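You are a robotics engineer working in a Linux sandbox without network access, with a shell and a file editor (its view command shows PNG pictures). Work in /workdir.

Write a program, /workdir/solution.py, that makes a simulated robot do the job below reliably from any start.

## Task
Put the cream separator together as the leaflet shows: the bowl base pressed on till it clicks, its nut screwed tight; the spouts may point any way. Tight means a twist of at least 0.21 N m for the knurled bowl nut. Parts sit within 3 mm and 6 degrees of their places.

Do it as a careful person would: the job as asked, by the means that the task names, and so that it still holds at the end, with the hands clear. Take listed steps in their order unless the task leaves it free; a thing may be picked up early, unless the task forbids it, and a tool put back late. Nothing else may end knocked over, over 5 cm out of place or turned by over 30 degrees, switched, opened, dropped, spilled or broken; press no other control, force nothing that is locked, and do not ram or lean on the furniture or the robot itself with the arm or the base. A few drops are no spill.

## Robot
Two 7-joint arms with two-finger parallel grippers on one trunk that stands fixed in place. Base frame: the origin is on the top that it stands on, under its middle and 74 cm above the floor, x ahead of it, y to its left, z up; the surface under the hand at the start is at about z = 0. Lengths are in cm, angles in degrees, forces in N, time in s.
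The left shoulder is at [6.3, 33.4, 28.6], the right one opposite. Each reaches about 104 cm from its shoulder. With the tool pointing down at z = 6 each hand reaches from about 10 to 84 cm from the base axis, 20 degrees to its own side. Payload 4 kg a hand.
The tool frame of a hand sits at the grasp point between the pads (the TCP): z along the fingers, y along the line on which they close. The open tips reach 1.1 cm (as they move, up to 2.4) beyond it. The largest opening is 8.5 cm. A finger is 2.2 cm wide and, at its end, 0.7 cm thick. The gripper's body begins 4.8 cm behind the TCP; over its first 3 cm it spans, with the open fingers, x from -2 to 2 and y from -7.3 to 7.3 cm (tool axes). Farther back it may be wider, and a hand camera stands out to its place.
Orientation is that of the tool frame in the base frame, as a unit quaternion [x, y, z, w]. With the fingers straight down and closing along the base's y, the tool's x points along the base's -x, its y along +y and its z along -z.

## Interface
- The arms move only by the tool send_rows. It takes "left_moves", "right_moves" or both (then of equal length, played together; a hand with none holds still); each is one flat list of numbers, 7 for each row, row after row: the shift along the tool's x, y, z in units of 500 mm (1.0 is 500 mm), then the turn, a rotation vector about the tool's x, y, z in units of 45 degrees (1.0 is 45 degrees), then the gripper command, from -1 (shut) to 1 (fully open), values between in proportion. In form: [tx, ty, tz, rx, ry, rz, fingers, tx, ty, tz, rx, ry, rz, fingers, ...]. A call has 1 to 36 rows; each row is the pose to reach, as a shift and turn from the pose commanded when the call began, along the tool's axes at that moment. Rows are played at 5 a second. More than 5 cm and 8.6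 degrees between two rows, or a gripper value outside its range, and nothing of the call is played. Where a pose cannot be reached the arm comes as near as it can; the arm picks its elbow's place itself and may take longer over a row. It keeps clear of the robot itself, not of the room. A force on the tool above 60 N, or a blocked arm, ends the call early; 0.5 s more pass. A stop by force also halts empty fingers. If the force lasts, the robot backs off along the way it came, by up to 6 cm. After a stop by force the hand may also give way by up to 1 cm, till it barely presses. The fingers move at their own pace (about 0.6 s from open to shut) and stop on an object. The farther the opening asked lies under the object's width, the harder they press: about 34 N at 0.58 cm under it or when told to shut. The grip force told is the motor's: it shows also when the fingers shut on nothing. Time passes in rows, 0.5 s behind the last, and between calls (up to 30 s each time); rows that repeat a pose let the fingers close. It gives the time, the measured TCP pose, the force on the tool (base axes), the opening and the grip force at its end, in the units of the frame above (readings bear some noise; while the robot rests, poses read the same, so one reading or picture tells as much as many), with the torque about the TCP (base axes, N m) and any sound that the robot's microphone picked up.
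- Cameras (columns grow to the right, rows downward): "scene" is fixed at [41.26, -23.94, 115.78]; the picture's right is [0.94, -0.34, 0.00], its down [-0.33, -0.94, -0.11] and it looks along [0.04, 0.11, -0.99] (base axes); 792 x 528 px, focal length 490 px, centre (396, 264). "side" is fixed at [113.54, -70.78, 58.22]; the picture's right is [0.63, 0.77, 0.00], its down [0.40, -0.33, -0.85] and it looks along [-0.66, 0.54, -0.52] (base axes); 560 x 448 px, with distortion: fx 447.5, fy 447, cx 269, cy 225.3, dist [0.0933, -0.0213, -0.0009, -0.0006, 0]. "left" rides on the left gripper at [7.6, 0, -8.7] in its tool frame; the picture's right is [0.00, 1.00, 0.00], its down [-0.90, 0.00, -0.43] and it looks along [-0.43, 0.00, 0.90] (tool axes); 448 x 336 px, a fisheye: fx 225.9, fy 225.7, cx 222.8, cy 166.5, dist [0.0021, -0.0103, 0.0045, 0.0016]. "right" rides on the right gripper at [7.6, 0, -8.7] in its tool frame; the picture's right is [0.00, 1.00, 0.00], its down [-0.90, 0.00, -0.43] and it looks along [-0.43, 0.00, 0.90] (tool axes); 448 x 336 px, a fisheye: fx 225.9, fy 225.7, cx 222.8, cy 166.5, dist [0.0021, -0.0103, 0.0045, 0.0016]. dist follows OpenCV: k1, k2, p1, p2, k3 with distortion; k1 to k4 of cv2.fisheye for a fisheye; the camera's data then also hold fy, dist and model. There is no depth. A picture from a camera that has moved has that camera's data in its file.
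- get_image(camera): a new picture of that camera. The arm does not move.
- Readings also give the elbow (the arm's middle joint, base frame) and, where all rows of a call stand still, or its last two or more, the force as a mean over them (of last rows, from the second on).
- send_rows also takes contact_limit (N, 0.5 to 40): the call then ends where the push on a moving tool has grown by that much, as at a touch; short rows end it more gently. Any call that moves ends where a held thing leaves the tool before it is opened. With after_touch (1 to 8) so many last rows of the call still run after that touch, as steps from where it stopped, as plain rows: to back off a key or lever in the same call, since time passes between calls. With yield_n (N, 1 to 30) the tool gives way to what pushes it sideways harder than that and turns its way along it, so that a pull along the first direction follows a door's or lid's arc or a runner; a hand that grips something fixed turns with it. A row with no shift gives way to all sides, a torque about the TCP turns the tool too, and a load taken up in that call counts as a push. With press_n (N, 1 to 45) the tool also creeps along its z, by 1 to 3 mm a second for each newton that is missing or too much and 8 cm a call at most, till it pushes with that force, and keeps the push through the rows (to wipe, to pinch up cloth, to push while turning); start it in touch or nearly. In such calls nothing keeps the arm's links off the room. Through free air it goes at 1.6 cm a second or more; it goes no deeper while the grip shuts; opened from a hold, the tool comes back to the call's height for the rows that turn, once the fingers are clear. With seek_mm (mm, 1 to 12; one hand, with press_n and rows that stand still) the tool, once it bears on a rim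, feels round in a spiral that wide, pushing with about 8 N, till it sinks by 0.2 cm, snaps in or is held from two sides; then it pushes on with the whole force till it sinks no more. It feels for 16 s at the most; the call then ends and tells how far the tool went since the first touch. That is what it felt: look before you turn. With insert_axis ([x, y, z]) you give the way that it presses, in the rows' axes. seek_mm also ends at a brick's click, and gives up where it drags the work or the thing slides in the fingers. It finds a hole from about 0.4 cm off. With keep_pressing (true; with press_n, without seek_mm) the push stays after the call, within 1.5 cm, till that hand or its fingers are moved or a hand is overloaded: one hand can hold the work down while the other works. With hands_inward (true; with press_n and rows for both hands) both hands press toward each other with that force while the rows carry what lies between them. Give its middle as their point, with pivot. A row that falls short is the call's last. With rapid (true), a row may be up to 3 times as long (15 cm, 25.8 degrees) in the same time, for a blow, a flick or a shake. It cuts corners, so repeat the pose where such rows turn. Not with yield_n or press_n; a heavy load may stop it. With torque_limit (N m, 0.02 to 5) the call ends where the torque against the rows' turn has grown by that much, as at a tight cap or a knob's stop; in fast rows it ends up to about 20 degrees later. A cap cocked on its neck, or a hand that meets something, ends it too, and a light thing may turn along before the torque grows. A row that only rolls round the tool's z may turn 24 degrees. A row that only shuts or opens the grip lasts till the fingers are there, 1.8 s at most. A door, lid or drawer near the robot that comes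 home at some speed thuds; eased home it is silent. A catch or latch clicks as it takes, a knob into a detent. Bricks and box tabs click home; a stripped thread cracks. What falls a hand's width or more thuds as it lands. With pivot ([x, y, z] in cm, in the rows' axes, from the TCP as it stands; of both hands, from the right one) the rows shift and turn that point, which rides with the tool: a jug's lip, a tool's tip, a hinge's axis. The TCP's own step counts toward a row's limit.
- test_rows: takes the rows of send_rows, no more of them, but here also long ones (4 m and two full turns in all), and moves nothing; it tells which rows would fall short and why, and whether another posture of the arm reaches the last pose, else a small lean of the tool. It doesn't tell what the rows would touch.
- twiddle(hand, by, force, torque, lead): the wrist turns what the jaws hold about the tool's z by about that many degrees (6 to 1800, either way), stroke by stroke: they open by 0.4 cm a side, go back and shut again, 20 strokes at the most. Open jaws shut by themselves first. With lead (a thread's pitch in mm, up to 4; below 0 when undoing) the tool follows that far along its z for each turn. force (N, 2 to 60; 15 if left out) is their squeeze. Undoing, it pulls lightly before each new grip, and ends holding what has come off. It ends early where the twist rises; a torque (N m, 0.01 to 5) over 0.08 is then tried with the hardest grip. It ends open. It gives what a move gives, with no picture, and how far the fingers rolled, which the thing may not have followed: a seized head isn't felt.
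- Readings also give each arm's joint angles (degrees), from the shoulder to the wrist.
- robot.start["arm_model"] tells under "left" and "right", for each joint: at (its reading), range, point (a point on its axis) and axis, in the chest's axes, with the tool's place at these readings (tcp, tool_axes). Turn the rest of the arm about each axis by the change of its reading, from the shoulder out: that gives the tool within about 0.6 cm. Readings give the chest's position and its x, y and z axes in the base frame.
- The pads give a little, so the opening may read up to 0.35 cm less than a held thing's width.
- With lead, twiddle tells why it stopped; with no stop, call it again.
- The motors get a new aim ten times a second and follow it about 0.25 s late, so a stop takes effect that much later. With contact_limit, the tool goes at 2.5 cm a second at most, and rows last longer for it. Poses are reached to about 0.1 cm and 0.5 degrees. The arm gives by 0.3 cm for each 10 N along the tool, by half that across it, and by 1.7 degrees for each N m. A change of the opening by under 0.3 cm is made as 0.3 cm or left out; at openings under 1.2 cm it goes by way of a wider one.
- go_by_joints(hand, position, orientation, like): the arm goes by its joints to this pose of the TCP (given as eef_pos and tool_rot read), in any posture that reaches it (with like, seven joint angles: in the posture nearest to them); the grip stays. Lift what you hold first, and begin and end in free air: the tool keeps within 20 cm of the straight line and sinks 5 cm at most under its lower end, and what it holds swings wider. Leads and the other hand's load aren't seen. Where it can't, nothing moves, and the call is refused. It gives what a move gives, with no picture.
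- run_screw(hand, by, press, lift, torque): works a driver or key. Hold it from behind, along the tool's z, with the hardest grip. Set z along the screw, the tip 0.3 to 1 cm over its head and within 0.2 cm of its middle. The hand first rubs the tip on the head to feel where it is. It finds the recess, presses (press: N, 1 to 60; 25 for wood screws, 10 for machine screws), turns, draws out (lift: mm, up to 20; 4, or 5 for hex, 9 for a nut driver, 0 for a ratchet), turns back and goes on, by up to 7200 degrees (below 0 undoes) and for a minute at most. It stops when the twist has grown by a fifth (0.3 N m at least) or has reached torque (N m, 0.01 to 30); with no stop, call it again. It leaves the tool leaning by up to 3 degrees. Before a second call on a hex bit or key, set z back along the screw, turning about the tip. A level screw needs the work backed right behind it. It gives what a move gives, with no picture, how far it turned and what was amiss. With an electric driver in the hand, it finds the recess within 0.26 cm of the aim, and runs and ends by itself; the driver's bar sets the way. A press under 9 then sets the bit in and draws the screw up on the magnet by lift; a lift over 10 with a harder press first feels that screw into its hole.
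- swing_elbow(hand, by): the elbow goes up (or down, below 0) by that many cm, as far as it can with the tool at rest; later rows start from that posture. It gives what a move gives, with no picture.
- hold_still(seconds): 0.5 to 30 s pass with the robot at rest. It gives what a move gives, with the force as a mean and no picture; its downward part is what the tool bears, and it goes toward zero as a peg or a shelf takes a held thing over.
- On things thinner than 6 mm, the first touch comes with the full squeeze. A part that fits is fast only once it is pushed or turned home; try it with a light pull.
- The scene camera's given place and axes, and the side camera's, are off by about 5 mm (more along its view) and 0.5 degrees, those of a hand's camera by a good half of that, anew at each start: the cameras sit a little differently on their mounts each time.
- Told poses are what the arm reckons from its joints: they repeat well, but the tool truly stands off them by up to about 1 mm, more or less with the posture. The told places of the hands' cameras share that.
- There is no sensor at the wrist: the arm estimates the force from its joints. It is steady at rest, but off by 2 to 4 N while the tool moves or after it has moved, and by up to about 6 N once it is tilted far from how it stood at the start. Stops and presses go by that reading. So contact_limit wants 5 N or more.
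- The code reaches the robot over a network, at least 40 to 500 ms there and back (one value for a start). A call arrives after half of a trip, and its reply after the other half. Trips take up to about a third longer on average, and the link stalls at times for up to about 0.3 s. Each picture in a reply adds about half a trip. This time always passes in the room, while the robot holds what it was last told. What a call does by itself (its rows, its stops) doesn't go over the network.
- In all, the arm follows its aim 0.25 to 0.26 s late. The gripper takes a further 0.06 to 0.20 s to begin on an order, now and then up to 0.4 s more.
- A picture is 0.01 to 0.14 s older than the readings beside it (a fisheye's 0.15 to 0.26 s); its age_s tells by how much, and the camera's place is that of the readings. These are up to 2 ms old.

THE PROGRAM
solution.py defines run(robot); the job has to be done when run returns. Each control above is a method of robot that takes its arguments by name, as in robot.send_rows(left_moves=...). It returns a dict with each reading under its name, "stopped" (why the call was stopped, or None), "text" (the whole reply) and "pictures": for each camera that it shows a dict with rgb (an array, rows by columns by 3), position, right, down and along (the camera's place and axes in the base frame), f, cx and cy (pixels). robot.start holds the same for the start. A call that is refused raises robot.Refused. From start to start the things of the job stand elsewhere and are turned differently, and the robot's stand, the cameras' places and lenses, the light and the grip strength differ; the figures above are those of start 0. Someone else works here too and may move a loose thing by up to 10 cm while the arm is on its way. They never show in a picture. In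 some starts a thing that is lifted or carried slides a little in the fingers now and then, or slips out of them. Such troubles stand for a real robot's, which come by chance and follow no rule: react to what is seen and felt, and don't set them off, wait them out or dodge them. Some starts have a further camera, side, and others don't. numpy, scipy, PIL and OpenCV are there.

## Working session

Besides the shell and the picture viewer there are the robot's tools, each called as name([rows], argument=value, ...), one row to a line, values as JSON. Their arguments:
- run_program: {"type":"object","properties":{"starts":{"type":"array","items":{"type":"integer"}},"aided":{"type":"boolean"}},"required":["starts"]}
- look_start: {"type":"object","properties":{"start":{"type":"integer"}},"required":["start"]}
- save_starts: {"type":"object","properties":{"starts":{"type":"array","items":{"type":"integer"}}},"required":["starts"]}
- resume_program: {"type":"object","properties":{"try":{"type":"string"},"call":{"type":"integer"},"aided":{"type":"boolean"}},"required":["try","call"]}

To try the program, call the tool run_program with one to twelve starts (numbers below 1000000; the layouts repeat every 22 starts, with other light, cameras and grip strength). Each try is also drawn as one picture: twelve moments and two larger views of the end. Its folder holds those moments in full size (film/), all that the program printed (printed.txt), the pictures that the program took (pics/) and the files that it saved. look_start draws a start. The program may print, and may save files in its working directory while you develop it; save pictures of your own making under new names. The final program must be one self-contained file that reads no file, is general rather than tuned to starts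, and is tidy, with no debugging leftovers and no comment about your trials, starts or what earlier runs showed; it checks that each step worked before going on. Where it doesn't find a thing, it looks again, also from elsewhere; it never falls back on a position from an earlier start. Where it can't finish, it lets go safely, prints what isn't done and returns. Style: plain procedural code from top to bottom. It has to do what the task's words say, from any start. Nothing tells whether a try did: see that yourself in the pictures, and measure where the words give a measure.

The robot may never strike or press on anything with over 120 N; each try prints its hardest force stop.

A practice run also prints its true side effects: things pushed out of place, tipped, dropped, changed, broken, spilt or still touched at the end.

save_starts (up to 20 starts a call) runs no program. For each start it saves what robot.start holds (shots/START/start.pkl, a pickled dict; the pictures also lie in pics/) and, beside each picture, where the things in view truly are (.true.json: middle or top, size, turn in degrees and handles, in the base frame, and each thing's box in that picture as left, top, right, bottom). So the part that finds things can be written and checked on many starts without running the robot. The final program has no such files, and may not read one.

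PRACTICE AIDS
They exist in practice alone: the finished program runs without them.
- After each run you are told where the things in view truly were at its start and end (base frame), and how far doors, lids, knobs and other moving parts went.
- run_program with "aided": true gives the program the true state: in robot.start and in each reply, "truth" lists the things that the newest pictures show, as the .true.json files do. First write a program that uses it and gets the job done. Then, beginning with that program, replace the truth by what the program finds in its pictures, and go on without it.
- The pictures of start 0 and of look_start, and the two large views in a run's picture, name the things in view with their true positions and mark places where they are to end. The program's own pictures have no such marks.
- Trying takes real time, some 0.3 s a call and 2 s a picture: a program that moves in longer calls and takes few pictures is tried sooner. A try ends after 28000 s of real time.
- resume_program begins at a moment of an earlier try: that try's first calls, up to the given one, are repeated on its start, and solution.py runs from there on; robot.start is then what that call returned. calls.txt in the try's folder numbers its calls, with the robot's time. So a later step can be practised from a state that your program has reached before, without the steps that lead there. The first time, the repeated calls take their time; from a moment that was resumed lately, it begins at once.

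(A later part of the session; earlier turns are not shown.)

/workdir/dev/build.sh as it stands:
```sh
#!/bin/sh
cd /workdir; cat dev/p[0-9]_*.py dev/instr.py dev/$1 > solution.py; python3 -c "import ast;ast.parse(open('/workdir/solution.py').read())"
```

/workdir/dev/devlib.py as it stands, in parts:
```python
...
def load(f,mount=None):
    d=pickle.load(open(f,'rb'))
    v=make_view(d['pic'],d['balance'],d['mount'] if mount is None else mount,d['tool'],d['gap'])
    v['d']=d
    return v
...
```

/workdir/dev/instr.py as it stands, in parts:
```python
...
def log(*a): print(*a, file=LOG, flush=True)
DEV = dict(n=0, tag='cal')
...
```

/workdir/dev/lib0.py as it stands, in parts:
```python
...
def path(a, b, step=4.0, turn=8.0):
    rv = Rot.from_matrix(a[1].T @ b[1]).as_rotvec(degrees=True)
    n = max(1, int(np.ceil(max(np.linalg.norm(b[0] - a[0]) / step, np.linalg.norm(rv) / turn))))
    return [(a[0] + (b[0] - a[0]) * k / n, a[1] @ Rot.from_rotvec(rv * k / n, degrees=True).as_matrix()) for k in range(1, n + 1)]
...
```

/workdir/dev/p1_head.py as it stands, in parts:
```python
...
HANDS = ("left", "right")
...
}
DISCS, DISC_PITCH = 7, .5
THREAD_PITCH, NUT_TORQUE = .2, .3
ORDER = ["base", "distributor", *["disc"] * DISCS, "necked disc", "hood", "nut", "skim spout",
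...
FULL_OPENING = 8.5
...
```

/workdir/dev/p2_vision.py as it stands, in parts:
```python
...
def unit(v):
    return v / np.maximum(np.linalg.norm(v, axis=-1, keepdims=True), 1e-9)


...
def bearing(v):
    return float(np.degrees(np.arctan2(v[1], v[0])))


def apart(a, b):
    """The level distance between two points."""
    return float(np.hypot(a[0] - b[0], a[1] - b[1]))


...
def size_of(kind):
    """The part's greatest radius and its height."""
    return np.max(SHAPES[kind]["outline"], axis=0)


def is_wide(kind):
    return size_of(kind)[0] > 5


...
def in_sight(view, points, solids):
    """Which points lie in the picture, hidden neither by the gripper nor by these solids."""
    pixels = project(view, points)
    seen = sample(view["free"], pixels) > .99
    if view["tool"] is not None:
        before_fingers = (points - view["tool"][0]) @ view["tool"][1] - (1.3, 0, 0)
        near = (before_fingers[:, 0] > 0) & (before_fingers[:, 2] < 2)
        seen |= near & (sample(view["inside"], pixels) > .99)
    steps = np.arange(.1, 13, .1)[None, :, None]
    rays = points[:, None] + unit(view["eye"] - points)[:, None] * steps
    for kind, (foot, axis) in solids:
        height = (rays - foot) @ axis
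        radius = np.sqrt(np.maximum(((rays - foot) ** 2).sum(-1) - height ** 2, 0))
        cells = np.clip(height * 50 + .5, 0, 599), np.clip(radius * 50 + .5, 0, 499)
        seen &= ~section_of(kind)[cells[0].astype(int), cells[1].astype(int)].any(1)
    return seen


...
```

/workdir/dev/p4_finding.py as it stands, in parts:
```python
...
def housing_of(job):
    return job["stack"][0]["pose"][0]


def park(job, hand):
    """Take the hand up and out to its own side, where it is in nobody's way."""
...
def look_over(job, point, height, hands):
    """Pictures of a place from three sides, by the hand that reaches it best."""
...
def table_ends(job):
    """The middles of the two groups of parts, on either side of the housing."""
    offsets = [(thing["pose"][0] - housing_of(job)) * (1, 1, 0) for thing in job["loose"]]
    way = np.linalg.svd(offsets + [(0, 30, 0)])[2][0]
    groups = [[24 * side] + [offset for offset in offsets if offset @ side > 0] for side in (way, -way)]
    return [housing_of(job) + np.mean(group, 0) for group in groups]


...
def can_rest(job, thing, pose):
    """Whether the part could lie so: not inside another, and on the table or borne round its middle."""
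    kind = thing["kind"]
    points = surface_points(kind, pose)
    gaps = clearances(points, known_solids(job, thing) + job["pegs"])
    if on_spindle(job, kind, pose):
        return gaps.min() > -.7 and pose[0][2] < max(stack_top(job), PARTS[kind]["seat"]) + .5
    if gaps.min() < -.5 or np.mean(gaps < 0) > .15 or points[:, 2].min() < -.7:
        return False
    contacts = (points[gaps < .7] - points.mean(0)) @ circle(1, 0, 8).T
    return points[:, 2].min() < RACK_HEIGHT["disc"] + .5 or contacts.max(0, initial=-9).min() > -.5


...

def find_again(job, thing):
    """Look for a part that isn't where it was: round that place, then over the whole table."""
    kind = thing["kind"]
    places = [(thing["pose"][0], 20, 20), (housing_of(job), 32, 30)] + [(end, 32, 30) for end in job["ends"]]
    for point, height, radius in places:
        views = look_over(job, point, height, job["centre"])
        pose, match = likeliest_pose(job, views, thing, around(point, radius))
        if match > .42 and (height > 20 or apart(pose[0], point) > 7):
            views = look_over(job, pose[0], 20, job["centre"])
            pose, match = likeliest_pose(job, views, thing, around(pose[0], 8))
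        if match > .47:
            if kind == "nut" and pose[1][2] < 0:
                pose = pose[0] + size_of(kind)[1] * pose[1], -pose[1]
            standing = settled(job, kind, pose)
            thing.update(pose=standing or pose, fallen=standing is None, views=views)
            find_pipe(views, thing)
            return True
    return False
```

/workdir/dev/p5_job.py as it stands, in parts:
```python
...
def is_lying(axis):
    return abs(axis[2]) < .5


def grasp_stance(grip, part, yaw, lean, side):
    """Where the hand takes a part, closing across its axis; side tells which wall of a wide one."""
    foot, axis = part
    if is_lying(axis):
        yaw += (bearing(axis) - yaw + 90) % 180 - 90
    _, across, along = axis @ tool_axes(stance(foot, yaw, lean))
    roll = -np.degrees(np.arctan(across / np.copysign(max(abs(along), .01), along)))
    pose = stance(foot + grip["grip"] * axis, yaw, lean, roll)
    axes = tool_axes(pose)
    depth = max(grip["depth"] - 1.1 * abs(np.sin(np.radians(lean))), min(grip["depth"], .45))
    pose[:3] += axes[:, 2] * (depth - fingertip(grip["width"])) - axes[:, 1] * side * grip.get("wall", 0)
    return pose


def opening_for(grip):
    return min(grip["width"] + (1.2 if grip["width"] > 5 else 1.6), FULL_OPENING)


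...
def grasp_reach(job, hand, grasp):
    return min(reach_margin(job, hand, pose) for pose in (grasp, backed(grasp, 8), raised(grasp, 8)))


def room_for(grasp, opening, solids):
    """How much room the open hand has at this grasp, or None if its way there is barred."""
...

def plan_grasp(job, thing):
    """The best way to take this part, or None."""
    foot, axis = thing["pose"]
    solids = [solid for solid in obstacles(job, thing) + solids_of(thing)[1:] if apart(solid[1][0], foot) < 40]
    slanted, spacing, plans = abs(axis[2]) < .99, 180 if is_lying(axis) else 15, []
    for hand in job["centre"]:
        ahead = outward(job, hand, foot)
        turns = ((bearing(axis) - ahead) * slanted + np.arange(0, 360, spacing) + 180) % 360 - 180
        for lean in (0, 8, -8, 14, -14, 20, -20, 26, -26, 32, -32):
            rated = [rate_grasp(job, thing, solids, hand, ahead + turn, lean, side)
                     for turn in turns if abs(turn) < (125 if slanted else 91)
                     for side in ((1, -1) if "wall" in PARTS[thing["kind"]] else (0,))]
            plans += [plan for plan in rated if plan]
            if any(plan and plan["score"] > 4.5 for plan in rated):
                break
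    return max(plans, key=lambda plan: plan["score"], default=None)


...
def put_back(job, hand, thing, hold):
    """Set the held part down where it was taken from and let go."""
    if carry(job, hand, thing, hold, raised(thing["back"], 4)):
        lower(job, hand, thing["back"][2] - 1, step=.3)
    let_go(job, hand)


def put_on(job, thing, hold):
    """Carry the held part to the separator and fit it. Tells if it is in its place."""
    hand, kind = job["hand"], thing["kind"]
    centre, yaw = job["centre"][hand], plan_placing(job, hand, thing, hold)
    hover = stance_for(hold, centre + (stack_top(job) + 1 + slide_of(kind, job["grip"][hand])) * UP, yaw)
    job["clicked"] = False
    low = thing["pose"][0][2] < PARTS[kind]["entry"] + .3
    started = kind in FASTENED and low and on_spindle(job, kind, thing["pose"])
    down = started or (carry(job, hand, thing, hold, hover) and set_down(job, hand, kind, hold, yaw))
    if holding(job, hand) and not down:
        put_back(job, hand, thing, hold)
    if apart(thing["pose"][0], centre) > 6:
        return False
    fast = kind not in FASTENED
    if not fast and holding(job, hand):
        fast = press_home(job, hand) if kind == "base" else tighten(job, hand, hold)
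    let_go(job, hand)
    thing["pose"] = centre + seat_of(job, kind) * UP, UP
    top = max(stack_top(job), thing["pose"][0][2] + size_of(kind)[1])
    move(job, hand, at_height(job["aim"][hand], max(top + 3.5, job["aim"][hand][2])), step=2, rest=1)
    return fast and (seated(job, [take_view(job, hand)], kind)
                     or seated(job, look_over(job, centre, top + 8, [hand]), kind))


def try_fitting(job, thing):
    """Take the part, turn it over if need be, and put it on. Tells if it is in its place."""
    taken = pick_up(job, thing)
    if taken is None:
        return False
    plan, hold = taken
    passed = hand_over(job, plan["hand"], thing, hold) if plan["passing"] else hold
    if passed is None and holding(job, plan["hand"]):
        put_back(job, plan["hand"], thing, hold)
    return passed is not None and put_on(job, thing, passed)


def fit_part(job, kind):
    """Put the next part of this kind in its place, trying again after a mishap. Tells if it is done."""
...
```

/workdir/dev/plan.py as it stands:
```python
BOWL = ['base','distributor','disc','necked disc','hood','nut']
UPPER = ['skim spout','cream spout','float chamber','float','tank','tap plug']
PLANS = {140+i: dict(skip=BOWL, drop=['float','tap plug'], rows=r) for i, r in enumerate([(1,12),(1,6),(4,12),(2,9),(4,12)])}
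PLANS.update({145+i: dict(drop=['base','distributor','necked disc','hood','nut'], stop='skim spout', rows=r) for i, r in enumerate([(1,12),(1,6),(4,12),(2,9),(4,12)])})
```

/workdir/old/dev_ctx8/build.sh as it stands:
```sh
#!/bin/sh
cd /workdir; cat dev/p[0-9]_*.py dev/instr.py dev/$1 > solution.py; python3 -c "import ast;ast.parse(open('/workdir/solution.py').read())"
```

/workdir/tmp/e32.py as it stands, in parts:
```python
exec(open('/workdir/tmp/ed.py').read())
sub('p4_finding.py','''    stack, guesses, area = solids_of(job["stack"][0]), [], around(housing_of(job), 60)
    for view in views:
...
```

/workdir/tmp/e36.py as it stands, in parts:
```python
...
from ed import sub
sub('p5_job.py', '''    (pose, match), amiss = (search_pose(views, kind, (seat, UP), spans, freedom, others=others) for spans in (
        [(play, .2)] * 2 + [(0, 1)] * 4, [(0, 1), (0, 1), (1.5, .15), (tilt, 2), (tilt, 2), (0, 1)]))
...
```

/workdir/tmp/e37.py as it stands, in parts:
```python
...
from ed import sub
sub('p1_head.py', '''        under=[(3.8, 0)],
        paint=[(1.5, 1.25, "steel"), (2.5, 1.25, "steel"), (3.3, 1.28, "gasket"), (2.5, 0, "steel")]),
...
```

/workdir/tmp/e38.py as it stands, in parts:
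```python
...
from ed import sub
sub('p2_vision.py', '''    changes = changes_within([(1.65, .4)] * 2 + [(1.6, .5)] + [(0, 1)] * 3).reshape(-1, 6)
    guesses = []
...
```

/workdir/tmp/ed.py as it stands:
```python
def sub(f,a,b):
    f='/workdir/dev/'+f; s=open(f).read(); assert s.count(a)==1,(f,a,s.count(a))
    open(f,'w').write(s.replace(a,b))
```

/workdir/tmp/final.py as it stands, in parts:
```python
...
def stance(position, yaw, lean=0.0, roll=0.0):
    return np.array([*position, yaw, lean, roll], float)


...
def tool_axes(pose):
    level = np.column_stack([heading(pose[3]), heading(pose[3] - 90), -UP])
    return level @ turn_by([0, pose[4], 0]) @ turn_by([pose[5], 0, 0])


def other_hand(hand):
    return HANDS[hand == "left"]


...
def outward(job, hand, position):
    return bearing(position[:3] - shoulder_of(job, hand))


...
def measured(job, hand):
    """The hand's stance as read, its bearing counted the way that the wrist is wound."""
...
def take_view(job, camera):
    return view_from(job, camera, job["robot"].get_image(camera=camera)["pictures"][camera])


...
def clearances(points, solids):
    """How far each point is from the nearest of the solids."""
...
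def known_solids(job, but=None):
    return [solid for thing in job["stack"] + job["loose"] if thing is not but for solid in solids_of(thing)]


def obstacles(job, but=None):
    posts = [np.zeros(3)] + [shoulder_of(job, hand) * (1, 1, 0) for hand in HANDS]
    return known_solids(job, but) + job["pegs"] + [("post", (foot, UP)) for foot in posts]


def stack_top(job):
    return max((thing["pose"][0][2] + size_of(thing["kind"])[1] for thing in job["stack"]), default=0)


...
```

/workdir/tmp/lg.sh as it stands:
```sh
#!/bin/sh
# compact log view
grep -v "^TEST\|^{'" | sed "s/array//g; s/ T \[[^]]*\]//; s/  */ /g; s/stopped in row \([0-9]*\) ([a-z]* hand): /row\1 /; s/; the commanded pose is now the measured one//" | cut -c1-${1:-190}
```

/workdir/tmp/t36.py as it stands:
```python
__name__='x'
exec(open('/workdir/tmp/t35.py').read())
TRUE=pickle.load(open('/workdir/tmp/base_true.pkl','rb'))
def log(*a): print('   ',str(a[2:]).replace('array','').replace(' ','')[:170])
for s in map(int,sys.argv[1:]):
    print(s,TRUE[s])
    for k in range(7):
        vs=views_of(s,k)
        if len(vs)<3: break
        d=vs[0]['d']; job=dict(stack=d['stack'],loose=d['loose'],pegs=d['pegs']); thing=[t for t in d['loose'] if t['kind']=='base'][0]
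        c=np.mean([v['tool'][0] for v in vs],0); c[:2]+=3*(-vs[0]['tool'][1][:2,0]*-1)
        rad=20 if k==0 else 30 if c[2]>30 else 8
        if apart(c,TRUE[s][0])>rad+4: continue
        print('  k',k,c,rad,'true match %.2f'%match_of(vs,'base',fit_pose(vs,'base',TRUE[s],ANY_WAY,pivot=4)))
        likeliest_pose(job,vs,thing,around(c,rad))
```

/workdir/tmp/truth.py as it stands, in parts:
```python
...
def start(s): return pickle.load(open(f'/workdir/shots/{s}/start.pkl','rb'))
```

View /workdir/tmp/a.png

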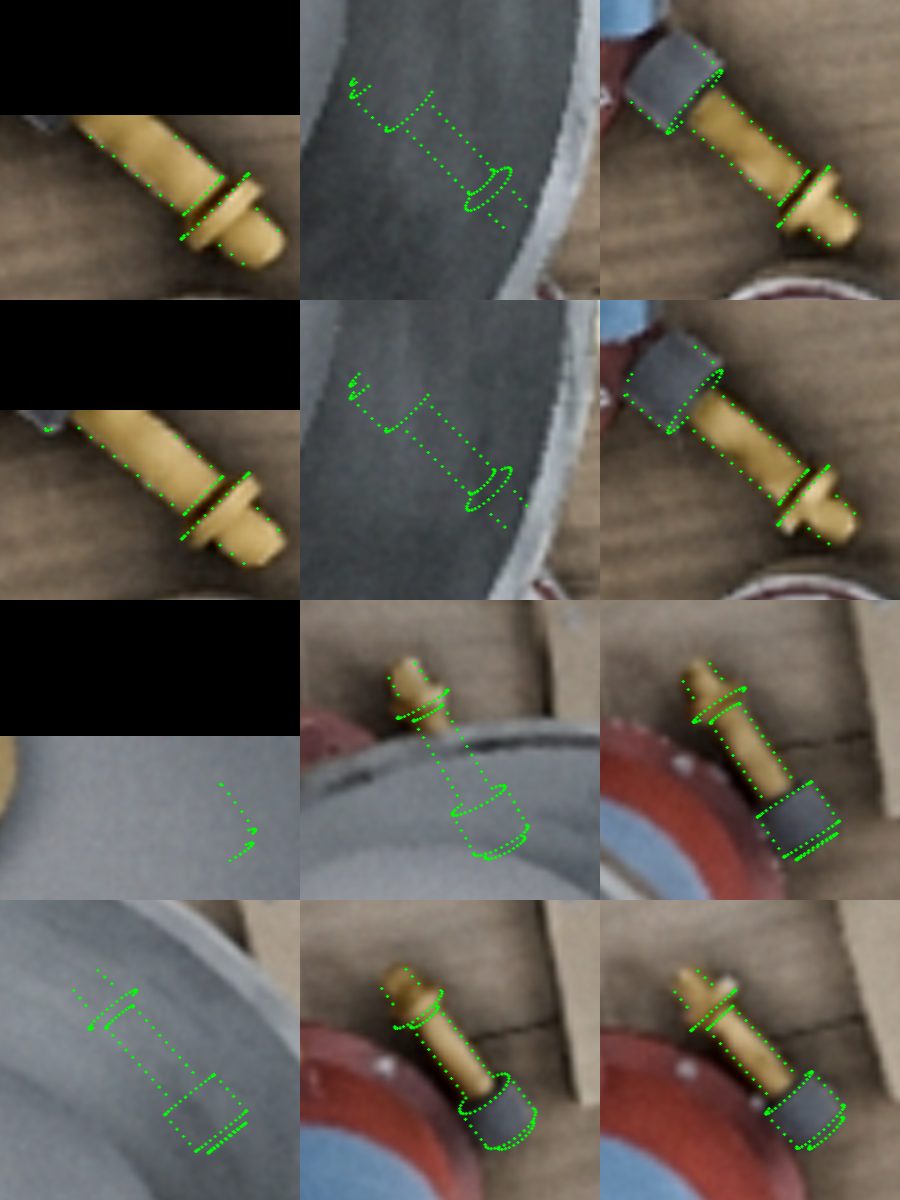

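```bash
cd /workdir && cat > tmp/e39.py <<'EOF'
import sys; sys.path.insert(0,'tmp')
from ed import sub
sub('p2_vision.py', '''    steps = np.arange(.1, 13, .1)[None, :, None]
    rays = points[:, None] + unit(view["eye"] - points)[:, None] * steps
    for kind, (foot, axis) in solids:
        height = (rays - foot) @ axis
''', '''    ways = unit(view["eye"] - points)
    for kind, (foot, axis) in solids:
        half = size_of(kind) * (1, .5)
        passing = ((foot + half[1] * axis - points) * ways).sum(1)
        steps = np.maximum(passing[:, None] + np.arange(-np.hypot(*half), np.hypot(*half), .1), .1)
        rays = points[:, None] + ways[:, None] * steps[..., None]
        height = (rays - foot) @ axis
''')
sub('p4_finding.py', '''clearances(points, known_solids(job, thing) + job["pegs"])''', '''clearances(points, obstacles(job, thing))''')
sub('p1_head.py', '''DISCS, DISC_PITCH = 7, .5
''', '''# How a part that lies too near the separator for that is taken by its two ends, to move it away.
END_GRIPS = {"tap plug": dict(width=7.33, grip=3.67, depth=.6, turn=90)}
DISCS, DISC_PITCH = 7, .5
''')
sub('p5_job.py', '''    if is_lying(axis):
        yaw += (bearing(axis) - yaw + 90) % 180 - 90
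    _, across, along = axis @ tool_axes(stance(foot, yaw, lean))
    roll = -np.degrees(np.arctan(across / np.copysign(max(abs(along), .01), along)))
''', '''    if is_lying(axis):
        yaw, roll = yaw + (bearing(axis) + grip.get("turn", 0) - yaw + 90) % 180 - 90, 0
    else:
        _, across, along = axis @ tool_axes(stance(foot, yaw, lean))
        roll = -np.degrees(np.arctan(across / np.copysign(max(abs(along), .01), along)))
''')
sub('p5_job.py', '''def plan_grasp(job, thing):
''', '''def rate_end_grasp(job, thing, solids, hand, yaw, lean):
    """A plan to take a lying part by its ends, scored below any other, or None if that won't do."""
    grip = END_GRIPS[thing["kind"]]
    grasp = grasp_stance(grip, thing["pose"], yaw, lean, 0)
    room = room_for(grasp, opening_for(grip), solids) if grasp_reach(job, hand, grasp) >= 0 else None
    if room is None:
        return None
    return dict(score=3 * room - .12 * abs(lean) - 30, hand=hand, grip=grip, passing=False, way=(yaw, lean, 0))


def plan_grasp(job, thing):
''')
sub('p5_job.py', '''            plans += [plan for plan in rated if plan]
''', '''            if is_lying(axis) and thing["kind"] in END_GRIPS:
                rated += [rate_end_grasp(job, thing, solids, hand, ahead + (turn + 270) % 360 - 180, lean)
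                          for turn in turns]
            plans += [plan for plan in rated if plan]
''')
sub('p5_job.py', '''def put_on(job, thing, hold):
''', '''def move_clear(job, hand, thing, hold):
    """Lay the held part down where one of the wide parts stood, away from the separator."""
    _, _, z, _, lean, _ = thing["back"]
    places = [other["back"] for other in job["stack"] if "back" in other and is_wide(other["kind"])]
    thing["back"] = max((stance((*place[:2], z), outward(job, hand, place), lean) for place in places),
                        key=lambda pose: min(apart(pose, housing_of(job)), 20, 20 + grasp_reach(job, hand, pose)),
                        default=thing["back"])
    put_back(job, hand, thing, hold)


def put_on(job, thing, hold):
''')
sub('p5_job.py', '''    plan, hold = taken
''', '''    plan, hold = taken
    if "turn" in plan["grip"]:
        move_clear(job, plan["hand"], thing, hold)
        return False
''')
EOF
python3 tmp/e39.py; python3 tmp/t37.py; cat dev/e5.py | head -40; grep -n "tap plug 1\|FORCED" -A3 runs/024_start144/log.txt | tmp/lg.sh 130 | tail -22; grep -c . runs/024_start144/calls.txt
```

```text
024_start142 (array([ 26.22, -36.12,   0.96]), array([0.79, 0.61, 0.06])) [0.71, 0.0, 0.75] [{'pale brass': 0.91}, {}, {'pale brass': 0.95, 'slate': 0.99}]
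024_start142 (array([ 26.17, -36.14,   0.98]), array([0.78, 0.62, 0.01])) [0.75, 0.0, 0.67] [{'pale brass': 0.95}, {}, {'pale brass': 0.98, 'slate': 0.98}]
024_start144 (array([49.75, -8.18,  1.17]), array([-0.35, -0.93,  0.12])) [0.0, 0.31, 0.55] [{}, {'pale brass': 0.5}, {'pale brass': 0.89, 'slate': 0.76}]
024_start144 (array([49.65, -8.16,  0.83]), array([-0.33, -0.94,  0.04])) [0.0, 0.5, 0.53] [{}, {'pale brass': 0.86, 'slate': 0.91}, {'pale brass': 0.77, 'slate': 0.74}]
def run(robot):
    r=robot.twiddle(hand='right',by=30,force=15,torque=.3,lead=2)
    print({k:v for k,v in r.items() if not k.startswith(('left','right','pictures','text','truth'))})
135:FORCED DROP float row 6
136- #118 t=288.5 l [ 45.32 -7.88 26.14 -31.8 0.17 -0.19] F [0.4, -0.4, 0.1] gap 0.0 26.5 J [ 57 38 23 62 -14 82 -5] 
137-== fit float 1
138- #119 t=290.7 l [ 37.72 0.18 22.85 -46.52 -0.11 -0.05] F [-1.3, -0.5, 2.1] gap 8.51 0.0 J [60 24 21 91 -9 66 9] 
--
211:FORCED DROP tap plug row 10
212- #178 t=400.1 r [39.63 -9.98 37.26 35.02 0.01 -0.36] F [-1.5, 0.0, -0.8] gap 0.0 29.0 J [ 5 17 -42 79 12 88 -10] 
213- #179 t=401.6 r [39.63 -9.98 37.26 35.02 0.01 -0.36] F [-1.6, -0.1, -0.8] gap 3.8 0.1 J [ 5 17 -42 79 12 88 -10] 
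214- #180 t=402.8 r [39.58 -9.91 40.23 35.02 0.15 -0.29] F [-1.4, 1.1, -1.0] gap 3.8 0.1 J [ 6 17 -41 73 11 94 -10] 
--
216:seated tap plug 1 [-0.02 0. 0.12] tilt 0.8 match 0.32
217- #183 t=406.6 r [ 30.64 -16.11 35.72 35.02 -0. 0. ] F [-1.4, 1.4, 0.0] gap 8.51 0.1 J [ -6 -1 -39 98 -1 83 2] 
218- #185 t=409.1 r [36.54 -3.63 35.7 35.02 -0. 0. ] F [-0.8, -0.5, -0.4] gap 8.51 0.1 J [ 14 20 -43 78 14 87 -22] 
219- #187 t=411.6 r [ 44.48 -15.06 35.73 34.91 0.07 0.22] F [-0.9, 1.4, 0.2] gap 8.51 0.0 J [ -4 20 -42 78 13 87 -2] 
--
221:== fit tap plug 1
222- #189 t=415.6 r [ 30.59 -16.15 25.46 35.02 -0.04 0.25] F [-1.9, 0.7, -0.5] gap 8.51 0.0 J [ -7 5 -44 113 4 63 -3] 
223- #191 t=418.1 r [36.52 -3.62 30.49 35.02 -0.04 0.25] F [-1.9, 2.5, -0.9] gap 8.51 0.2 J [ 12 22 -46 86 16 78 -24] 
224- #193 t=420.5 r [ 44.43 -15.06 30.55 35.02 0.07 0.22] F [-0.5, 1.8, -0.6] gap 8.51 0.0 J [ -6 22 -45 86 16 78 -5] 
234
```

```bash
cd /workdir && (python3 tmp/t13.py runs/024_start144 185 999 | cut -c1-200 > tmp/o1.txt 2>&1 & python3 tmp/t13.py runs/024_start142 170 225 | cut -c1-200 > tmp/o2.txt 2>&1; wait); cat tmp/o1.txt tmp/o2.txt | sed 's/  */ /g'
```

```text
193 tap plug at [39.64 -9.89 28.83] was [(([49.88, -8.3 , 0.6 ]), ([-0.38, -0.91, 0.16]), 0.42), (([ 62.2 ,
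183 tap plug at [ 41.63 -39.74 31.19] was [(([ 39.74, -49.7 , 4.81]), ([-0.1 , -0.79, -0.61]), 0.54), (([ 49.Traceback (most recent call last):
  File "/workdir/tmp/t13.py", line 18, in <module>
    t0=time.time(); likeliest_pose(job,vs,thing,around(point,20 if point[2]<28 else 30)); print('    %.0f s'%(time.time()-t0))
                    ~~~~~~~~~~~~~~^^^^^^^^^^^^^^^^^^^^^^^^^^^^^^^^^^^^^^^^^^^^^^^^^^^^^^
  File "parts", line 1250, in likeliest_pose
  File "parts", line 1228, in judged
  File "parts", line 1210, in can_rest
  File "parts", line 913, in obstacles
  File "parts", line 705, in shoulder_of
KeyError: 'arms'
Traceback (most recent call last):
  File "/workdir/tmp/t13.py", line 18, in <module>
    t0=time.time(); likeliest_pose(job,vs,thing,around(point,20 if point[2]<28 else 30)); print('    %.0f s'%(time.time()-t0))
                    ~~~~~~~~~~~~~~^^^^^^^^^^^^^^^^^^^^^^^^^^^^^^^^^^^^^^^^^^^^^^^^^^^^^^
  File "parts", line 1250, in likeliest_pose
  File "parts", line 1228, in judged
  File "parts", line 1210, in can_rest
  File "parts", line 913, in obstacles
  File "parts", line 705, in shoulder_of
KeyError: 'arms'
```

```bash
cd /workdir && cat >> dev/devlib.py <<'EOF'
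_S=pickle.load(open('/workdir/shots/0/start.pkl','rb'))
ARMS=dict(arms=_S['arm_model'],reading=_S)
EOF
sed -i "s/job=dict(stack/job=dict(ARMS,stack/" tmp/t13.py tmp/t36.py tmp/t35.py
(python3 tmp/t13.py runs/024_start144 185 999 | cut -c1-200 > tmp/o1.txt 2>&1 & python3 tmp/t13.py runs/024_start142 170 225 | cut -c1-200 > tmp/o2.txt 2>&1; wait); cat tmp/o1.txt tmp/o2.txt | sed 's/  */ /g'
```

```text
Still running in the background as job /tmp/bash_jobs.1000/abd49cbd9a35 (pid 10415).
```

```bash
cat /tmp/bash_jobs.1000/abd49cbd9a35/stdout
```

```text
193 tap plug at [39.64 -9.89 28.83] was [(([49.88, -8.3 , 0.6 ]), ([-0.38, -0.91, 0.16]), 0.42), (([ 62.2 ,
 likeliest tap plug [(([49.28, -9.74, 5.13]), ([-0.28, -0.67, -0.68]), 0.53), (([ 63.74, -26.18, 4.57]), ([-0.84, 0.3 , -0.46]), 0.31), (([39.66, -9.9 , 20.4 ]), ([0., 0., 1.]), 0.0)]
 121 s
199 tap plug at [39.65 -9.9 31.99] was [(([47.98, -9.35, 6.49]), ([ 0.34, 0.02, -0.94]), 0.49), (([ 66.6 ,
 likeliest tap plug [(([ 62.24, -30.19, -0.27]), ([0.24, 0.73, 0.64]), 0.38), (([39.66, -9.9 , 20.4 ]), ([0., 0., 1.]), 0.0), (([47.98, -9.36, 6.42]), ([ 0.34, 0.02, -0.94]), 0.0)]
 137 s
205 tap plug at [48.01 -9.37 29.71] was [(([50.22, -8.37, 0.75]), ([-0.47, -0.88, 0.1 ]), 0.38), (([39.66, 
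 likeliest tap plug [(([49.66, -8.15, 0.95]), ([-0.33, -0.94, 0.01]), 0.52), (([39.66, -9.9 , 20.4 ]), ([0., 0., 1.]), 0.0), (([ 69.55, -22.05, 3.46]), ([-0.52, -0.74, -0.42]), 0.0)]
 131 s
212 tap plug at [22.78 9.3 31.57] was [(([28.37, -6.47, 6.85]), ([ 0.31, -0.68, -0.67]), 0.37), (([ 2.55,
 likeliest tap plug [(([28.37, -6.47, 6.85]), ([ 0.31, -0.68, -0.67]), 0.37), (([39.66, -9.9 , 20.4 ]), ([0., 0., 1.]), 0.0), (([-3.47, 5.6 , 19.12]), ([-0.3 , 0.31, 0.9 ]), 0.0)]
 70 s
219 tap plug at [ 59.59 -24.14 31.98] was [(([50.37, -8.31, 2.42]), ([-0.44, -0.87, -0.24]), 0.57), (([ 61.2 ,
 likeliest tap plug [(([50.39, -8.32, 2.46]), ([-0.44, -0.86, -0.25]), 0.57), (([ 61.21, -13.85, 7.28]), ([ 0.21, -0.3 , -0.93]), 0.44), (([39.66, -9.9 , 20.4 ]), ([0., 0., 1.]), 0.0)]
 128 s
225 tap plug at [50.4 -8.31 28.43] was [(([49.79, -8.14, 1.07]), ([-0.37, -0.93, -0.02]), 0.46), (([ 40.23,
 likeliest tap plug [(([49.9 , -8.15, 1.27]), ([-0.39, -0.92, -0.07]), 0.49), (([ 42.42, -12.35, 26.63]), ([-0.37, 0.46, -0.81]), 0.33), (([ 25.11, -23.08, 1.38]), ([-0.09, 0.06, 0.99]), 0.1
 130 s
183 tap plug at [ 41.63 -39.74 31.19] was [(([ 39.74, -49.7 , 4.81]), ([-0.1 , -0.79, -0.61]), 0.54), (([ 49.
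 likeliest tap plug [(([ 39.75, -49.71, 4.84]), ([-0.1 , -0.78, -0.61]), 0.54), (([ 41.66, -39.73, 22.03]), ([0., 0., 1.]), 0.0), (([ 29.53, -35.02, 0.6 ]), ([-1. , 0.08, -0.05]), 0.0)]
 96 s
189 tap plug at [ 39.74 -49.69 24.03] was [(([ 40.51, -50.39, 6.79]), ([-0.18, -0.56, -0.81]), 0.48), (([ 40.
 likeliest tap plug [(([ 26.16, -35.99, 0.82]), ([0.79, 0.61, 0.03]), 0.62), (([ 39.36, -57.68, 5.67]), ([-0.04, -0.7 , -0.71]), 0.5), (([ 40.51, -50.39, 6.8 ]), ([-0.18, -0.55, -0.81]), 0.47
 93 s
200 tap plug at [ 40.58 -50.38 20. ] was [(([ 26.13, -35.98, 0.93]), ([0.79, 0.62, 0.01]), np.float64(0.63))
 likeliest tap plug [(([ 26.13, -35.98, 0.93]), ([0.79, 0.62, 0.01]), np.float64(0.63)), (([ 39.48, -57.92, 5.57]), ([-0.07, -0.63, -0.78]), np.float64(0.48)), (([ 47.33, -43.86, 7. ]), ([ 0
 95 s
206 tap plug at [ 27.24 -36.14 22.33] was [(([ 26.21, -36.14, 0.96]), ([0.79, 0.61, 0.05]), np.float64(0.5)),
 likeliest tap plug [(([ 26.21, -36.13, 0.95]), ([0.79, 0.61, 0.05]), np.float64(0.72)), (([ 40.6 , -50.37, 6.74]), ([-0.2 , -0.55, -0.81]), 0.0)]
 21 s
212 tap plug at [ 27.28 -36.24 22.32] was [(([ 26.15, -36.18, 1.18]), ([ 0.78, 0.62, -0.03]), np.float64(0.4
 likeliest tap plug [(([ 26.17, -36.14, 0.97]), ([0.78, 0.62, 0.02]), np.float64(0.7)), (([ 26.21, -36.14, 0.96]), ([0.79, 0.61, 0.05]), 0.0)]
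 23 s
218 tap plug at [ 27.22 -36.32 22.32] was [(([ 26.18, -36.18, 1.1 ]), ([ 0.78, 0.62, -0. ]), np.float64(0.4
 likeliest tap plug [(([ 26.18, -36.18, 1.08]), ([ 0.78, 0.62, -0. ]), np.float64(0.68)), (([ 37.42, -53.16, 3.16]), ([0.62, 0.36, 0.69]), np.float64(0.43)), (([ 26.15, -36.18, 1.18]), ([ 0
 70 s
224 tap plug at [ 27.28 -36.32 22.34] was [(([ 26.08, -35.96, 0.73]), ([0.82, 0.58, 0.04]), np.float64(0.5)),
 likeliest tap plug [(([ 26.15, -36.13, 1.03]), ([ 0.79, 0.61, -0.01]), np.float64(0.71)), (([ 39.47, -45.77, -0.3 ]), ([-0.01, -0.01, 1. ]), np.float64(0.42)), (([ 38.87, -45.79, 1.96]), (
 22 s
```

```bash
cd /workdir && cat > tmp/e40.py <<'EOF'
import sys; sys.path.insert(0,'tmp')
from ed import sub
sub('p4_finding.py', '''def find_again(job, thing):
''', '''def look_at(job, point, height):
    """Pictures of a place, taken from farther out if the separator overhangs it."""
    away = (point - housing_of(job)) * (1, 1, 0)
    if stack_top(job) > point[2] + 15 and 5 < np.linalg.norm(away) < 17:
        point = housing_of(job) + 17 * unit(away)
    return look_over(job, point, height, job["centre"])


def find_again(job, thing):
''')
sub('p4_finding.py', '''        views = look_over(job, point, height, job["centre"])
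''', '''        views = look_at(job, point, height)
''')
sub('p4_finding.py', '''            views = look_over(job, pose[0], 20, job["centre"])
''', '''            views = look_at(job, pose[0], 20)
''')
EOF
python3 tmp/e40.py
cat > dev/e7.py <<'EOF'

# resume in the middle of an earlier try (development only)
import glob
exec(open('/workdir/dev/plan.py').read())
def run(robot):
    r, call, kinds = RESUME
    S = pickle.load(open('/workdir/shots/0/start.pkl', 'rb'))
    fs = [f for f in sorted(glob.glob('/workdir/runs/%s/v*.pkl' % r)) if int(f.split('/v')[1].split('_')[0]) <= call + 1]
    job = dict(robot=robot, reading=robot.start, arms=robot.start.get("arm_model") or S['arm_model'], aim={}, hand=fs[-1].split('_')[-2],
               opening={hand: FULL_OPENING for hand in HANDS}, grip={}, clicked=False, balance={}, mount={})
    if 'chest position' not in job['reading']: job['reading'] = robot.hold_still(seconds=.5)
    for cam in HANDS + ('scene',):
        d = pickle.load(open([f for f in fs if '_%s_' % cam in f][-1], 'rb'))
        job['balance'][cam], job['mount'][cam] = d['balance'], d['mount']
    d = pickle.load(open([f for f in fs if f.endswith('_cal.pkl')][-1], 'rb'))
    for cam in HANDS:
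        d2 = [pickle.load(open(f, 'rb')) for f in fs if '_%s_' % cam in f]
        job['mount'][cam] = d2[-1]['mount']
    job.update(stack=d['stack'], loose=d['loose']); job['ends'] = table_ends(job)
    d = pickle.load(open(fs[-1], 'rb'))
    job.update(stack=d['stack'], loose=d['loose'], centre=d['centre'], pegs=d['pegs'])
    job["aim"] = {hand: measured(job, hand) for hand in HANDS}
    DEV['job'] = job
    _try = try_fitting
    first = [True]
    def once(job, thing):
        if first: first.pop(); return False
        return _try(job, thing)
    globals()['try_fitting'] = once
    try:
        for kind in kinds:
            mine = [t for t in job['loose'] if t['kind'] == kind]
            if first and mine: mine[0]['pose'] = mine[0]['pose'][0] + (0, 0, .6), mine[0]['pose'][1]
            print(kind, fit_part(job, kind))
    except Exception:
        import traceback; log(traceback.format_exc()); print('CRASH')
    for hand in (job["hand"], other_hand(job["hand"])): park(job, hand)
    take_view(job, 'scene')
EOF
sed -n 185,190p runs/024_start144/calls.txt | cut -c1-120; ls runs/024_start144/v18*; grep -n "calibrated" runs/024_start144/log.txt | cut -c1-120; ls runs/024_start144/v*left* | tail -3
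echo "RESUME=('024_start144',188,['tap plug'])" > dev/plan.py; sh dev/build.sh e7.py
```

```text
185 409.1 s send_rows
186 409.4 s get_image
187 411.6 s send_rows
188 411.9 s get_image
189 415.6 s send_rows
190 415.9 s get_image
runs/024_start144/v182_right_tapplug.pkl
runs/024_start144/v184_right_tapplug.pkl
runs/024_start144/v186_right_tapplug.pkl
runs/024_start144/v188_right_tapplug.pkl
13:calibrated left 6 [ 0.22  0.07  0.14 -0.2   0.11 -0.07 39.55 -9.87]
21:calibrated right 6 [ 0.11 -0.01  0.16 -0.11  0.05 -0.19 39.66 -9.9 ]
runs/024_start144/v209_left_tapplug.pkl
runs/024_start144/v211_left_tapplug.pkl
runs/024_start144/v213_left_tapplug.pkl
```

resume_program(try="024_start144", call=188, aided=true)

```text
start 144: the program ran to its end; ended at 815 s after 109 calls; force stops 3, the hardest at 68 N; side effects: sep tap on the floor; picture: runs/025_start144/film.png
truly, at the start (base frame, cm): bowl distributor middle [43.9, -35.5, 3.0], turned 126.0 degrees; bowl disc middle [75.7, -27.2, 3.5], turned 135.0 degrees; bowl disc middle [70.4, -21.9, 3.5], turned 135.0 degrees; bowl disc middle [65.1, -16.6, 3.5], turned 135.0 degrees; bowl disc middle [59.8, -11.3, 3.5], turned 135.0 degrees; bowl disc middle [70.3, -32.5, 3.5], turned 135.0 degrees; bowl disc middle [65.0, -27.2, 3.5], turned 135.0 degrees; bowl disc middle [59.7, -21.9, 3.5], turned 135.0 degrees; necked disc middle [53.9, -39.2, 1.7], turned 126.0 degrees; bowl hood middle [67.0, -43.7, 3.9], turned 121.0 degrees; skim milk spout middle [42.1, 7.9, 3.7], turned -53.0 degrees; cream spout middle [22.7, 25.5, 2.4], turned -44.0 degrees; float chamber middle [17.0, -7.7, 1.7], turned 122.0 degrees; milk float middle [51.1, -5.8, 1.2], turned 117.0 degrees; milk tank middle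 [10.2, 13.5, 3.6], turned 139.0 degrees; tap plug middle [54.4, -16.6, 5.1], turned 135.0 degrees
truly, at the end (base frame, cm): bowl distributor middle [43.9, -35.5, 3.0], turned 126.0 degrees; bowl disc middle [75.7, -27.2, 3.5], turned 135.0 degrees; bowl disc middle [70.4, -21.9, 3.5], turned 135.0 degrees; bowl disc middle [65.1, -16.6, 3.5], turned 135.0 degrees; bowl disc middle [59.8, -11.3, 3.5], turned 135.0 degrees; bowl disc middle [70.3, -32.5, 3.5], turned 135.0 degrees; bowl disc middle [65.0, -27.2, 3.5], turned 135.0 degrees; bowl disc middle [59.7, -21.9, 3.5], turned 135.0 degrees; necked disc middle [53.9, -39.2, 1.7], turned 126.0 degrees; bowl hood middle [67.0, -43.7, 3.9], turned 121.0 degrees; skim milk spout middle [36.9, -11.5, 9.3], turned -150.0 degrees; cream spout middle [36.9, -11.4, 14.8], turned -151.0 degrees; float chamber middle [39.6, -9.8, 18.3], turned 130.0 degrees; milk float middle [39.5, -9.8, 18.7], turned 43.0 degrees; milk tank middle [39.5, -9.7, 23.0], turned 165.0 degrees; tap plug middle [24.7, -24.5, -72.9], turned 30.0 degrees
tap plug False
```

```bash
cd /workdir && cat runs/025_start144/log.txt | tmp/lg.sh 170 | sed 's/ J \[[^]]*\]//' | head -90
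```

```text
== fit tap plug 0
== fit tap plug 1
 #1 t=414.8 r [ 30.64 -16.22 25.51 34.91 0.11 -0.03] F [-1.0, 0.8, -0.2] gap 8.51 0.1 
 #3 t=417.3 r [36.53 -3.58 31.1 34.91 0.11 -0.03] F [-1.5, 0.1, -2.1] gap 8.51 0.1 
 #5 t=419.6 r [ 44.44 -15.13 31.08 34.8 0.14 0.08] F [-0.5, 2.2, 0.4] gap 8.51 0.0 
likeliest tap plug [(([49.29, -9.8 , 5.19]), ([-0.27, -0.67, -0.69]), 0.54), (([39.66, -9.9 , 21. ]), ([0., 0., 1.]), 0.0), (([ 57.39, -17.44, 5.31]), ([-0. , -0.66, -0.7
 #7 t=451.6 r [ 46.71 -14.46 29.27 24.96 -0.06 0.25] F [-1.2, 1.0, -1.2] gap 8.51 0.2 
 #9 t=454.8 r [54.69 -3.13 19.98 24.96 -0.14 -0.09] F [-1.3, 1.1, -1.3] gap 8.51 0.1 
 #11 t=457.2 r [ 60.47 -15.62 19.96 24.96 -0.14 -0.09] F [0.6, 1.0, -0.2] gap 8.51 0.0 
likeliest tap plug [(([49.82, -8.09, 1.28]), ([-0.36, -0.93, -0.06]), 0.57), (([ 41.06, -11.08, 20.98]), ([-0.19, 0.56, 0.81]), 0.47), (([39.66, -9.9 , 21. ]), ([0., 0., 
plan tap plug right [-21.43 -20. 0. ] -30.0
 #13 t=491.2 r [ 51.25 -12.63 9.2 -21.47 -20.25 -0.21] F [-1.7, 1.4, -1.2] gap 8.51 0.0 
fallen (([49.77, -8.13, 1.17]), ([-0.36, -0.93, -0.02])) 0.587521877257466
plan tap plug right [-20.98 -20. 0. ] -30.0
 #15 t=496.6 r [ 49.91 -12.15 5.38 -21.08 -19.91 -0.07] F [-1.2, 0.4, -1.8] gap 8.51 0.0 
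fallen (([49.75, -8.15, 1. ]), ([-0.35, -0.94, 0.03])) 0.6169654679536639
 #17 t=498.4 r [ 49.91 -12.15 5.5 -20.46 -19.8 0.06] F [0.1, 0.3, -1.1] gap 8.51 0.0 
 #18 t=500.4 r [ 49.25 -11.85 3.33 -20.47 -19.91 0.04] F [-1.0, 1.3, -0.4] gap 8.51 0.0 
 #19 t=502.9 r [ 48.82 -11.75 2.11 -20.46 -19.8 0.06] F [0.4, 2.2, -0.8] gap 8.51 0.1 
 #20 t=504.5 r [ 48.81 -11.73 2.13 -20.46 -19.8 0.06] F [0.4, 2.3, -0.5] gap 7.33 35.7 
 true in tool tap plug [-0.06 0.02 1.11] tilt 89 [48.4, -11.6, 1.1]
gripped tap plug [49.75 -8.15 1. ] [49.71 -8.12 0.97] [-0.35 -0.94 0.04] 0.56 gap 7.33
 #22 t=507.0 r [ 49.75 -11.95 4.59 -20.47 -19.91 0.04] F [-0.2, 0.7, -1.4] gap 7.33 36.1 
 #23 t=512.2 r [ 38.43 9.37 31.09 44.22 -18.81 0.19] F [0.8, 0.2, -1.1] gap 7.33 35.8 ['right hand out of reach, approached as far as the arm 
 SHORT right [ 36.14 13.69 6.13 57.32 -19.8 0. ]
 #24 t=513.4 r [ 38.37 9.36 31.5 44.22 -18.81 0.19] F [0.3, 0.3, -1.3] gap 7.33 35.6 ['right hand out of reach, approached as far as the arm can
 SHORT right [ 38.43 9.37 33.59 44.22 -18.81 0.19]
 #25 t=514.6 r [ 38.34 9.26 31.93 44.19 -18.14 0.29] F [-1.0, 0.7, -1.6] gap 7.33 35.5 ['right hand out of reach, approached as far as the arm c
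 SHORT right [ 38.43 9.37 34. 44.22 -18.81 0.19]
 #26 t=516.0 r [ 38.33 9.28 31.92 44.27 -18.07 0.15] F [-0.9, 0.8, -1.2] gap 8.48 0.0 ['heard: thud, thud']
 #27 t=517.0 r [ 38.37 9.19 32.23 44.3 -18.14 0.3 ] F [0.1, 1.3, -2.4] gap 8.48 0.1 ['right hand out of reach, approached as far as the arm can:
 SHORT right [ 38.43 9.37 34.93 44.22 -18.81 0.19]
== fit tap plug 2
 #28 t=518.1 r [ 38.09 8.92 33.11 44.26 -17.36 0.36] F [0.5, 0.0, 0.1] gap 8.48 0.1 ['right hand out of reach, approached as far as the arm ca
 SHORT right [29.45 2.45 27.3 56.73 0. 0. ]
 #30 t=519.6 r [ 38.11 8.92 33.49 44.24 -16.65 0.57] F [1.4, 1.7, -0.6] gap 8.48 0.1 ['right hand out of reach, approached as far as the arm c
 SHORT right [30.24 16.28 34.62 56.73 0. 0. ]
 #32 t=521.1 r [ 38.03 8.85 33.68 44.41 -16.76 0.63] F [0.8, 0.7, -0.8] gap 8.48 0.0 ['right hand out of reach, approached as far as the arm can
 SHORT right [41.83 8.68 34.8 56.73 0. 0. ]
likeliest tap plug [(([31.26, 15.33, 1.92]), ([-0.77, 0.64, -0.08]), 0.59), (([55.98, -0.6 , 0.26]), ([-0.13, 0.31, 0.94]), 0.38), (([35.49, 11.65, 30.77]), ([ 0.7 , -0.7
plan tap plug left [-39.84 0. 0. ] passing 5.4
 #34 t=552.5 r [ 37.95 8.72 34.13 44.4 -16.66 0.59] F [-0.2, 2.3, -1.8] gap 8.48 0.1 ['right hand out of reach, approached as far as the arm can
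 SHORT right [ 44.87 -57.89 39. -32. 0. 0. ]
 #35 t=553.6 r [ 37.86 8.71 34.37 44.37 -15.99 0.69] F [0.9, 1.3, -0.4] gap 8.48 0.1 ['right hand out of reach, approached as far as the arm can
 SHORT right [ 44.87 -57.89 39. -32. 0. 0. ]
 #36 t=554.6 r [ 37.98 8.66 34.87 44.36 -15.89 0.64] F [-0.2, 1.3, 0.6] gap 8.48 0.0 ['right hand out of reach, approached as far as the arm c
 SHORT right [ 44.87 -57.89 39. -32. 0. 0. ]
 #37 t=559.4 l [ 28.62 17.23 19.79 -40.56 5.13 0.67] F [-3.0, 0.2, -4.3] gap 2.71 0.1 ['stops so far: 1', 'row20 the arm was blocked (hand on the o
fallen (([30.93, 15.36, 1.04]), ([-0.76, 0.65, -0.01])) 0.5424066124038511
plan tap plug left [-40.27 0. 0. ] passing 5.9
 #39 t=561.0 r [ 38.66 8.44 25.4 41.57 -25.49 -2.73] F [2.6, -1.3, -7.7] gap 8.42 0.1 ['right hand out of reach, approached as far as the arm c
 SHORT right [ 44.87 -57.9 39. -32. 0. 0. ]
 #40 t=562.0 r [ 38.6 8.29 25.83 41.41 -25.37 -3.44] F [2.2, -0.2, -11.2] gap 8.35 0.0 ['right hand out of reach, approached as far as the arm 
 SHORT right [ 44.87 -57.9 39. -32. 0. 0. ]
 #41 t=563.0 r [ 38.55 8.16 26.23 40.95 -24.92 -3.7 ] F [3.8, 2.0, -15.7] gap 8.35 0.1 ['right hand out of reach, approached as far as the arm 
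 SHORT right [ 44.87 -57.9 39. -32. 0. 0. ]
 #42 t=565.0 l [ 28.13 17.14 9.81 -42.19 4.28 1.65] F [0.3, -1.9, 0.0] gap 2.71 0.0 ['stops so far: 2', 'row6 the arm was blocked (hand on the oth
fallen (([31.11, 15.41, 1.2 ]), ([-0.78, 0.63, -0. ])) 0.487451011701052
 #44 t=567.4 l [ 28.28 17.21 8.64 -41.52 3.41 1.66] F [0.1, -0.7, 0.3] gap 2.71 0.0 ['stops so far: 2', "row5 the force on the tool changed by as 
 #45 t=572.8 l [ 28.47 17.5 5.51 -38.9 0.43 0.15] F [-2.1, -0.3, 2.3] gap 2.71 0.1 ['stops so far: 2']
 #46 t=574.4 l [ 28.45 17.44 4.07 -38.9 -0.25 -0.33] F [-1.0, 0.9, -0.3] gap 2.71 0.2 ['stops so far: 2']
 #47 t=576.8 l [ 28.56 17.5 2.8 -38.79 -0.25 -0.33] F [-0.4, -1.8, -0.2] gap 2.71 0.0 ['stops so far: 2']
 #48 t=578.5 l [ 28.56 17.49 2.81 -38.9 -0.25 -0.33] F [-0.4, -1.7, -0.1] gap 1.16 35.5 ['stops so far: 2']
 true in tool tap plug [-0.69 0.02 1.81] tilt 89 [28.0, 17.9, 1.0]
gripped tap plug [31.11 15.41 1.2 ] [30.98 15.47 1.24] [-0.78 0.63 0. ] 0.73 gap 1.16
 #50 t=580.6 l [ 28.46 17.49 5.25 -38.79 -0.1 -0.4 ] F [-2.2, 0.2, -3.7] gap 1.16 35.9 ['stops so far: 2']
 #51 t=583.0 l [ 31.18 16.72 5.71 -10.82 5.38 2.82] F [1.0, -0.5, 0.2] gap 1.16 35.9 ['left hand out of reach, approached as far as the arm ca
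 #52 t=584.6 l [ 31.16 16.71 8.13 -10.81 5.04 2.78] F [-0.1, 0.0, -3.3] gap 1.16 35.9 ['stops so far: 3, the hardest at 60 N']
 #53 t=587.0 l [36.17 15.2 8.21 31.74 11.04 1.04] F [1.1, -0.6, -2.3] gap 1.16 35.6 ['left hand out of reach, approached as far as the arm ca
 #54 t=588.6 l [36.13 15.2 10.69 31.85 10.81 1.09] F [1.0, -0.7, -0.7] gap 1.16 35.4 ['stops so far: 4, the hardest at 68 N']
 #55 t=591.9 l [38.5 13.58 10.81 50.57 8.06 -0.13] F [-13.9, -4.0, 3.0] gap 1.16 35.7 ['left hand out of reach, approached as far as the arm 
 SHORT left [44.87 11.04 43.08 90.06 0. 0. ]
 #56 t=593.0 l [38.51 13.57 10.81 50.57 8.06 -0.13] F [-14.2, -4.2, 3.2] gap 1.16 35.6 ['left hand out of reach, approached as far as the arm
 SHORT left [38.5 13.58 13.31 50.57 8.06 -0.13]
 #57 t=593.9 l [38.51 13.57 10.81 50.57 8.06 -0.13] F [-14.1, -4.2, 3.1] gap 1.16 35.9 ['left hand out of reach, approached as far as the arm
 SHORT left [38.5 13.58 13.31 50.57 8.06 -0.13]
 #58 t=595.0 l [38.51 13.57 10.81 50.57 8.06 -0.13] F [-14.0, -4.2, 3.1] gap 1.16 35.8 ['left hand out of reach, approached as far as the arm
 SHORT left [38.5 13.58 13.31 50.57 8.06 -0.13]
 #59 t=597.9 l [37.98 13.55 10.86 50.44 9.01 -1.07] F [-1.9, -0.6, 0.5] gap 2.71 0.0 ['heard: thud, thud, thud', 'stops so far: 4, the hardes
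 #60 t=598.9 l [38.16 13.53 11.26 50.77 7.94 0.68] F [-8.2, -1.9, -1.0] gap 2.71 0.1 ['left hand out of reach, approached as far as the arm c
 SHORT left [38.5 13.58 13.81 50.57 8.06 -0.13]
== fit tap plug 3
 #61 t=599.9 r [ 43.24 8.41 17.4 29.23 -29.03 -2.17] F [10.0, 5.0, -4.0] gap 8.55 0.2 ['right hand out of reach, approached as far as the arm c
 SHORT right [ 44.87 -57.89 39. -32. 0. 0. ]
 #62 t=601.4 r [ 43.21 7.63 18.94 27.2 -27.24 -3.85] F [18.7, 5.9, -20.6] gap 8.42 0.1 ['right hand out of reach, approached as far as the arm
 SHORT right [ 44.87 -57.89 39. -32. 0. 0. ]
 #63 t=603.1 r [ 43.27 7.53 18.89 26.25 -26.74 -4.18] F [1.7, 0.7, -3.8] gap 8.48 0.0 ['right hand out of reach, approached as far as the arm 
 #64 t=606.8 l [ 30.23 20.6 20.92 -27.67 1.28 1.02] F [0.3, -1.9, -1.5] gap 8.51 0.1 ['stops so far: 5, the hardest at 68 N']
 SHORT left [ 30.85 21.07 20. -26.73 0. 0. ]
 #66 t=608.9 l [ 42.82 21.72 20.89 -26.93 0.31 0.19] F [-0.2, -1.7, 0.0] gap 8.51 0.1 ['left hand out of reach, approached as far as the arm can:
```

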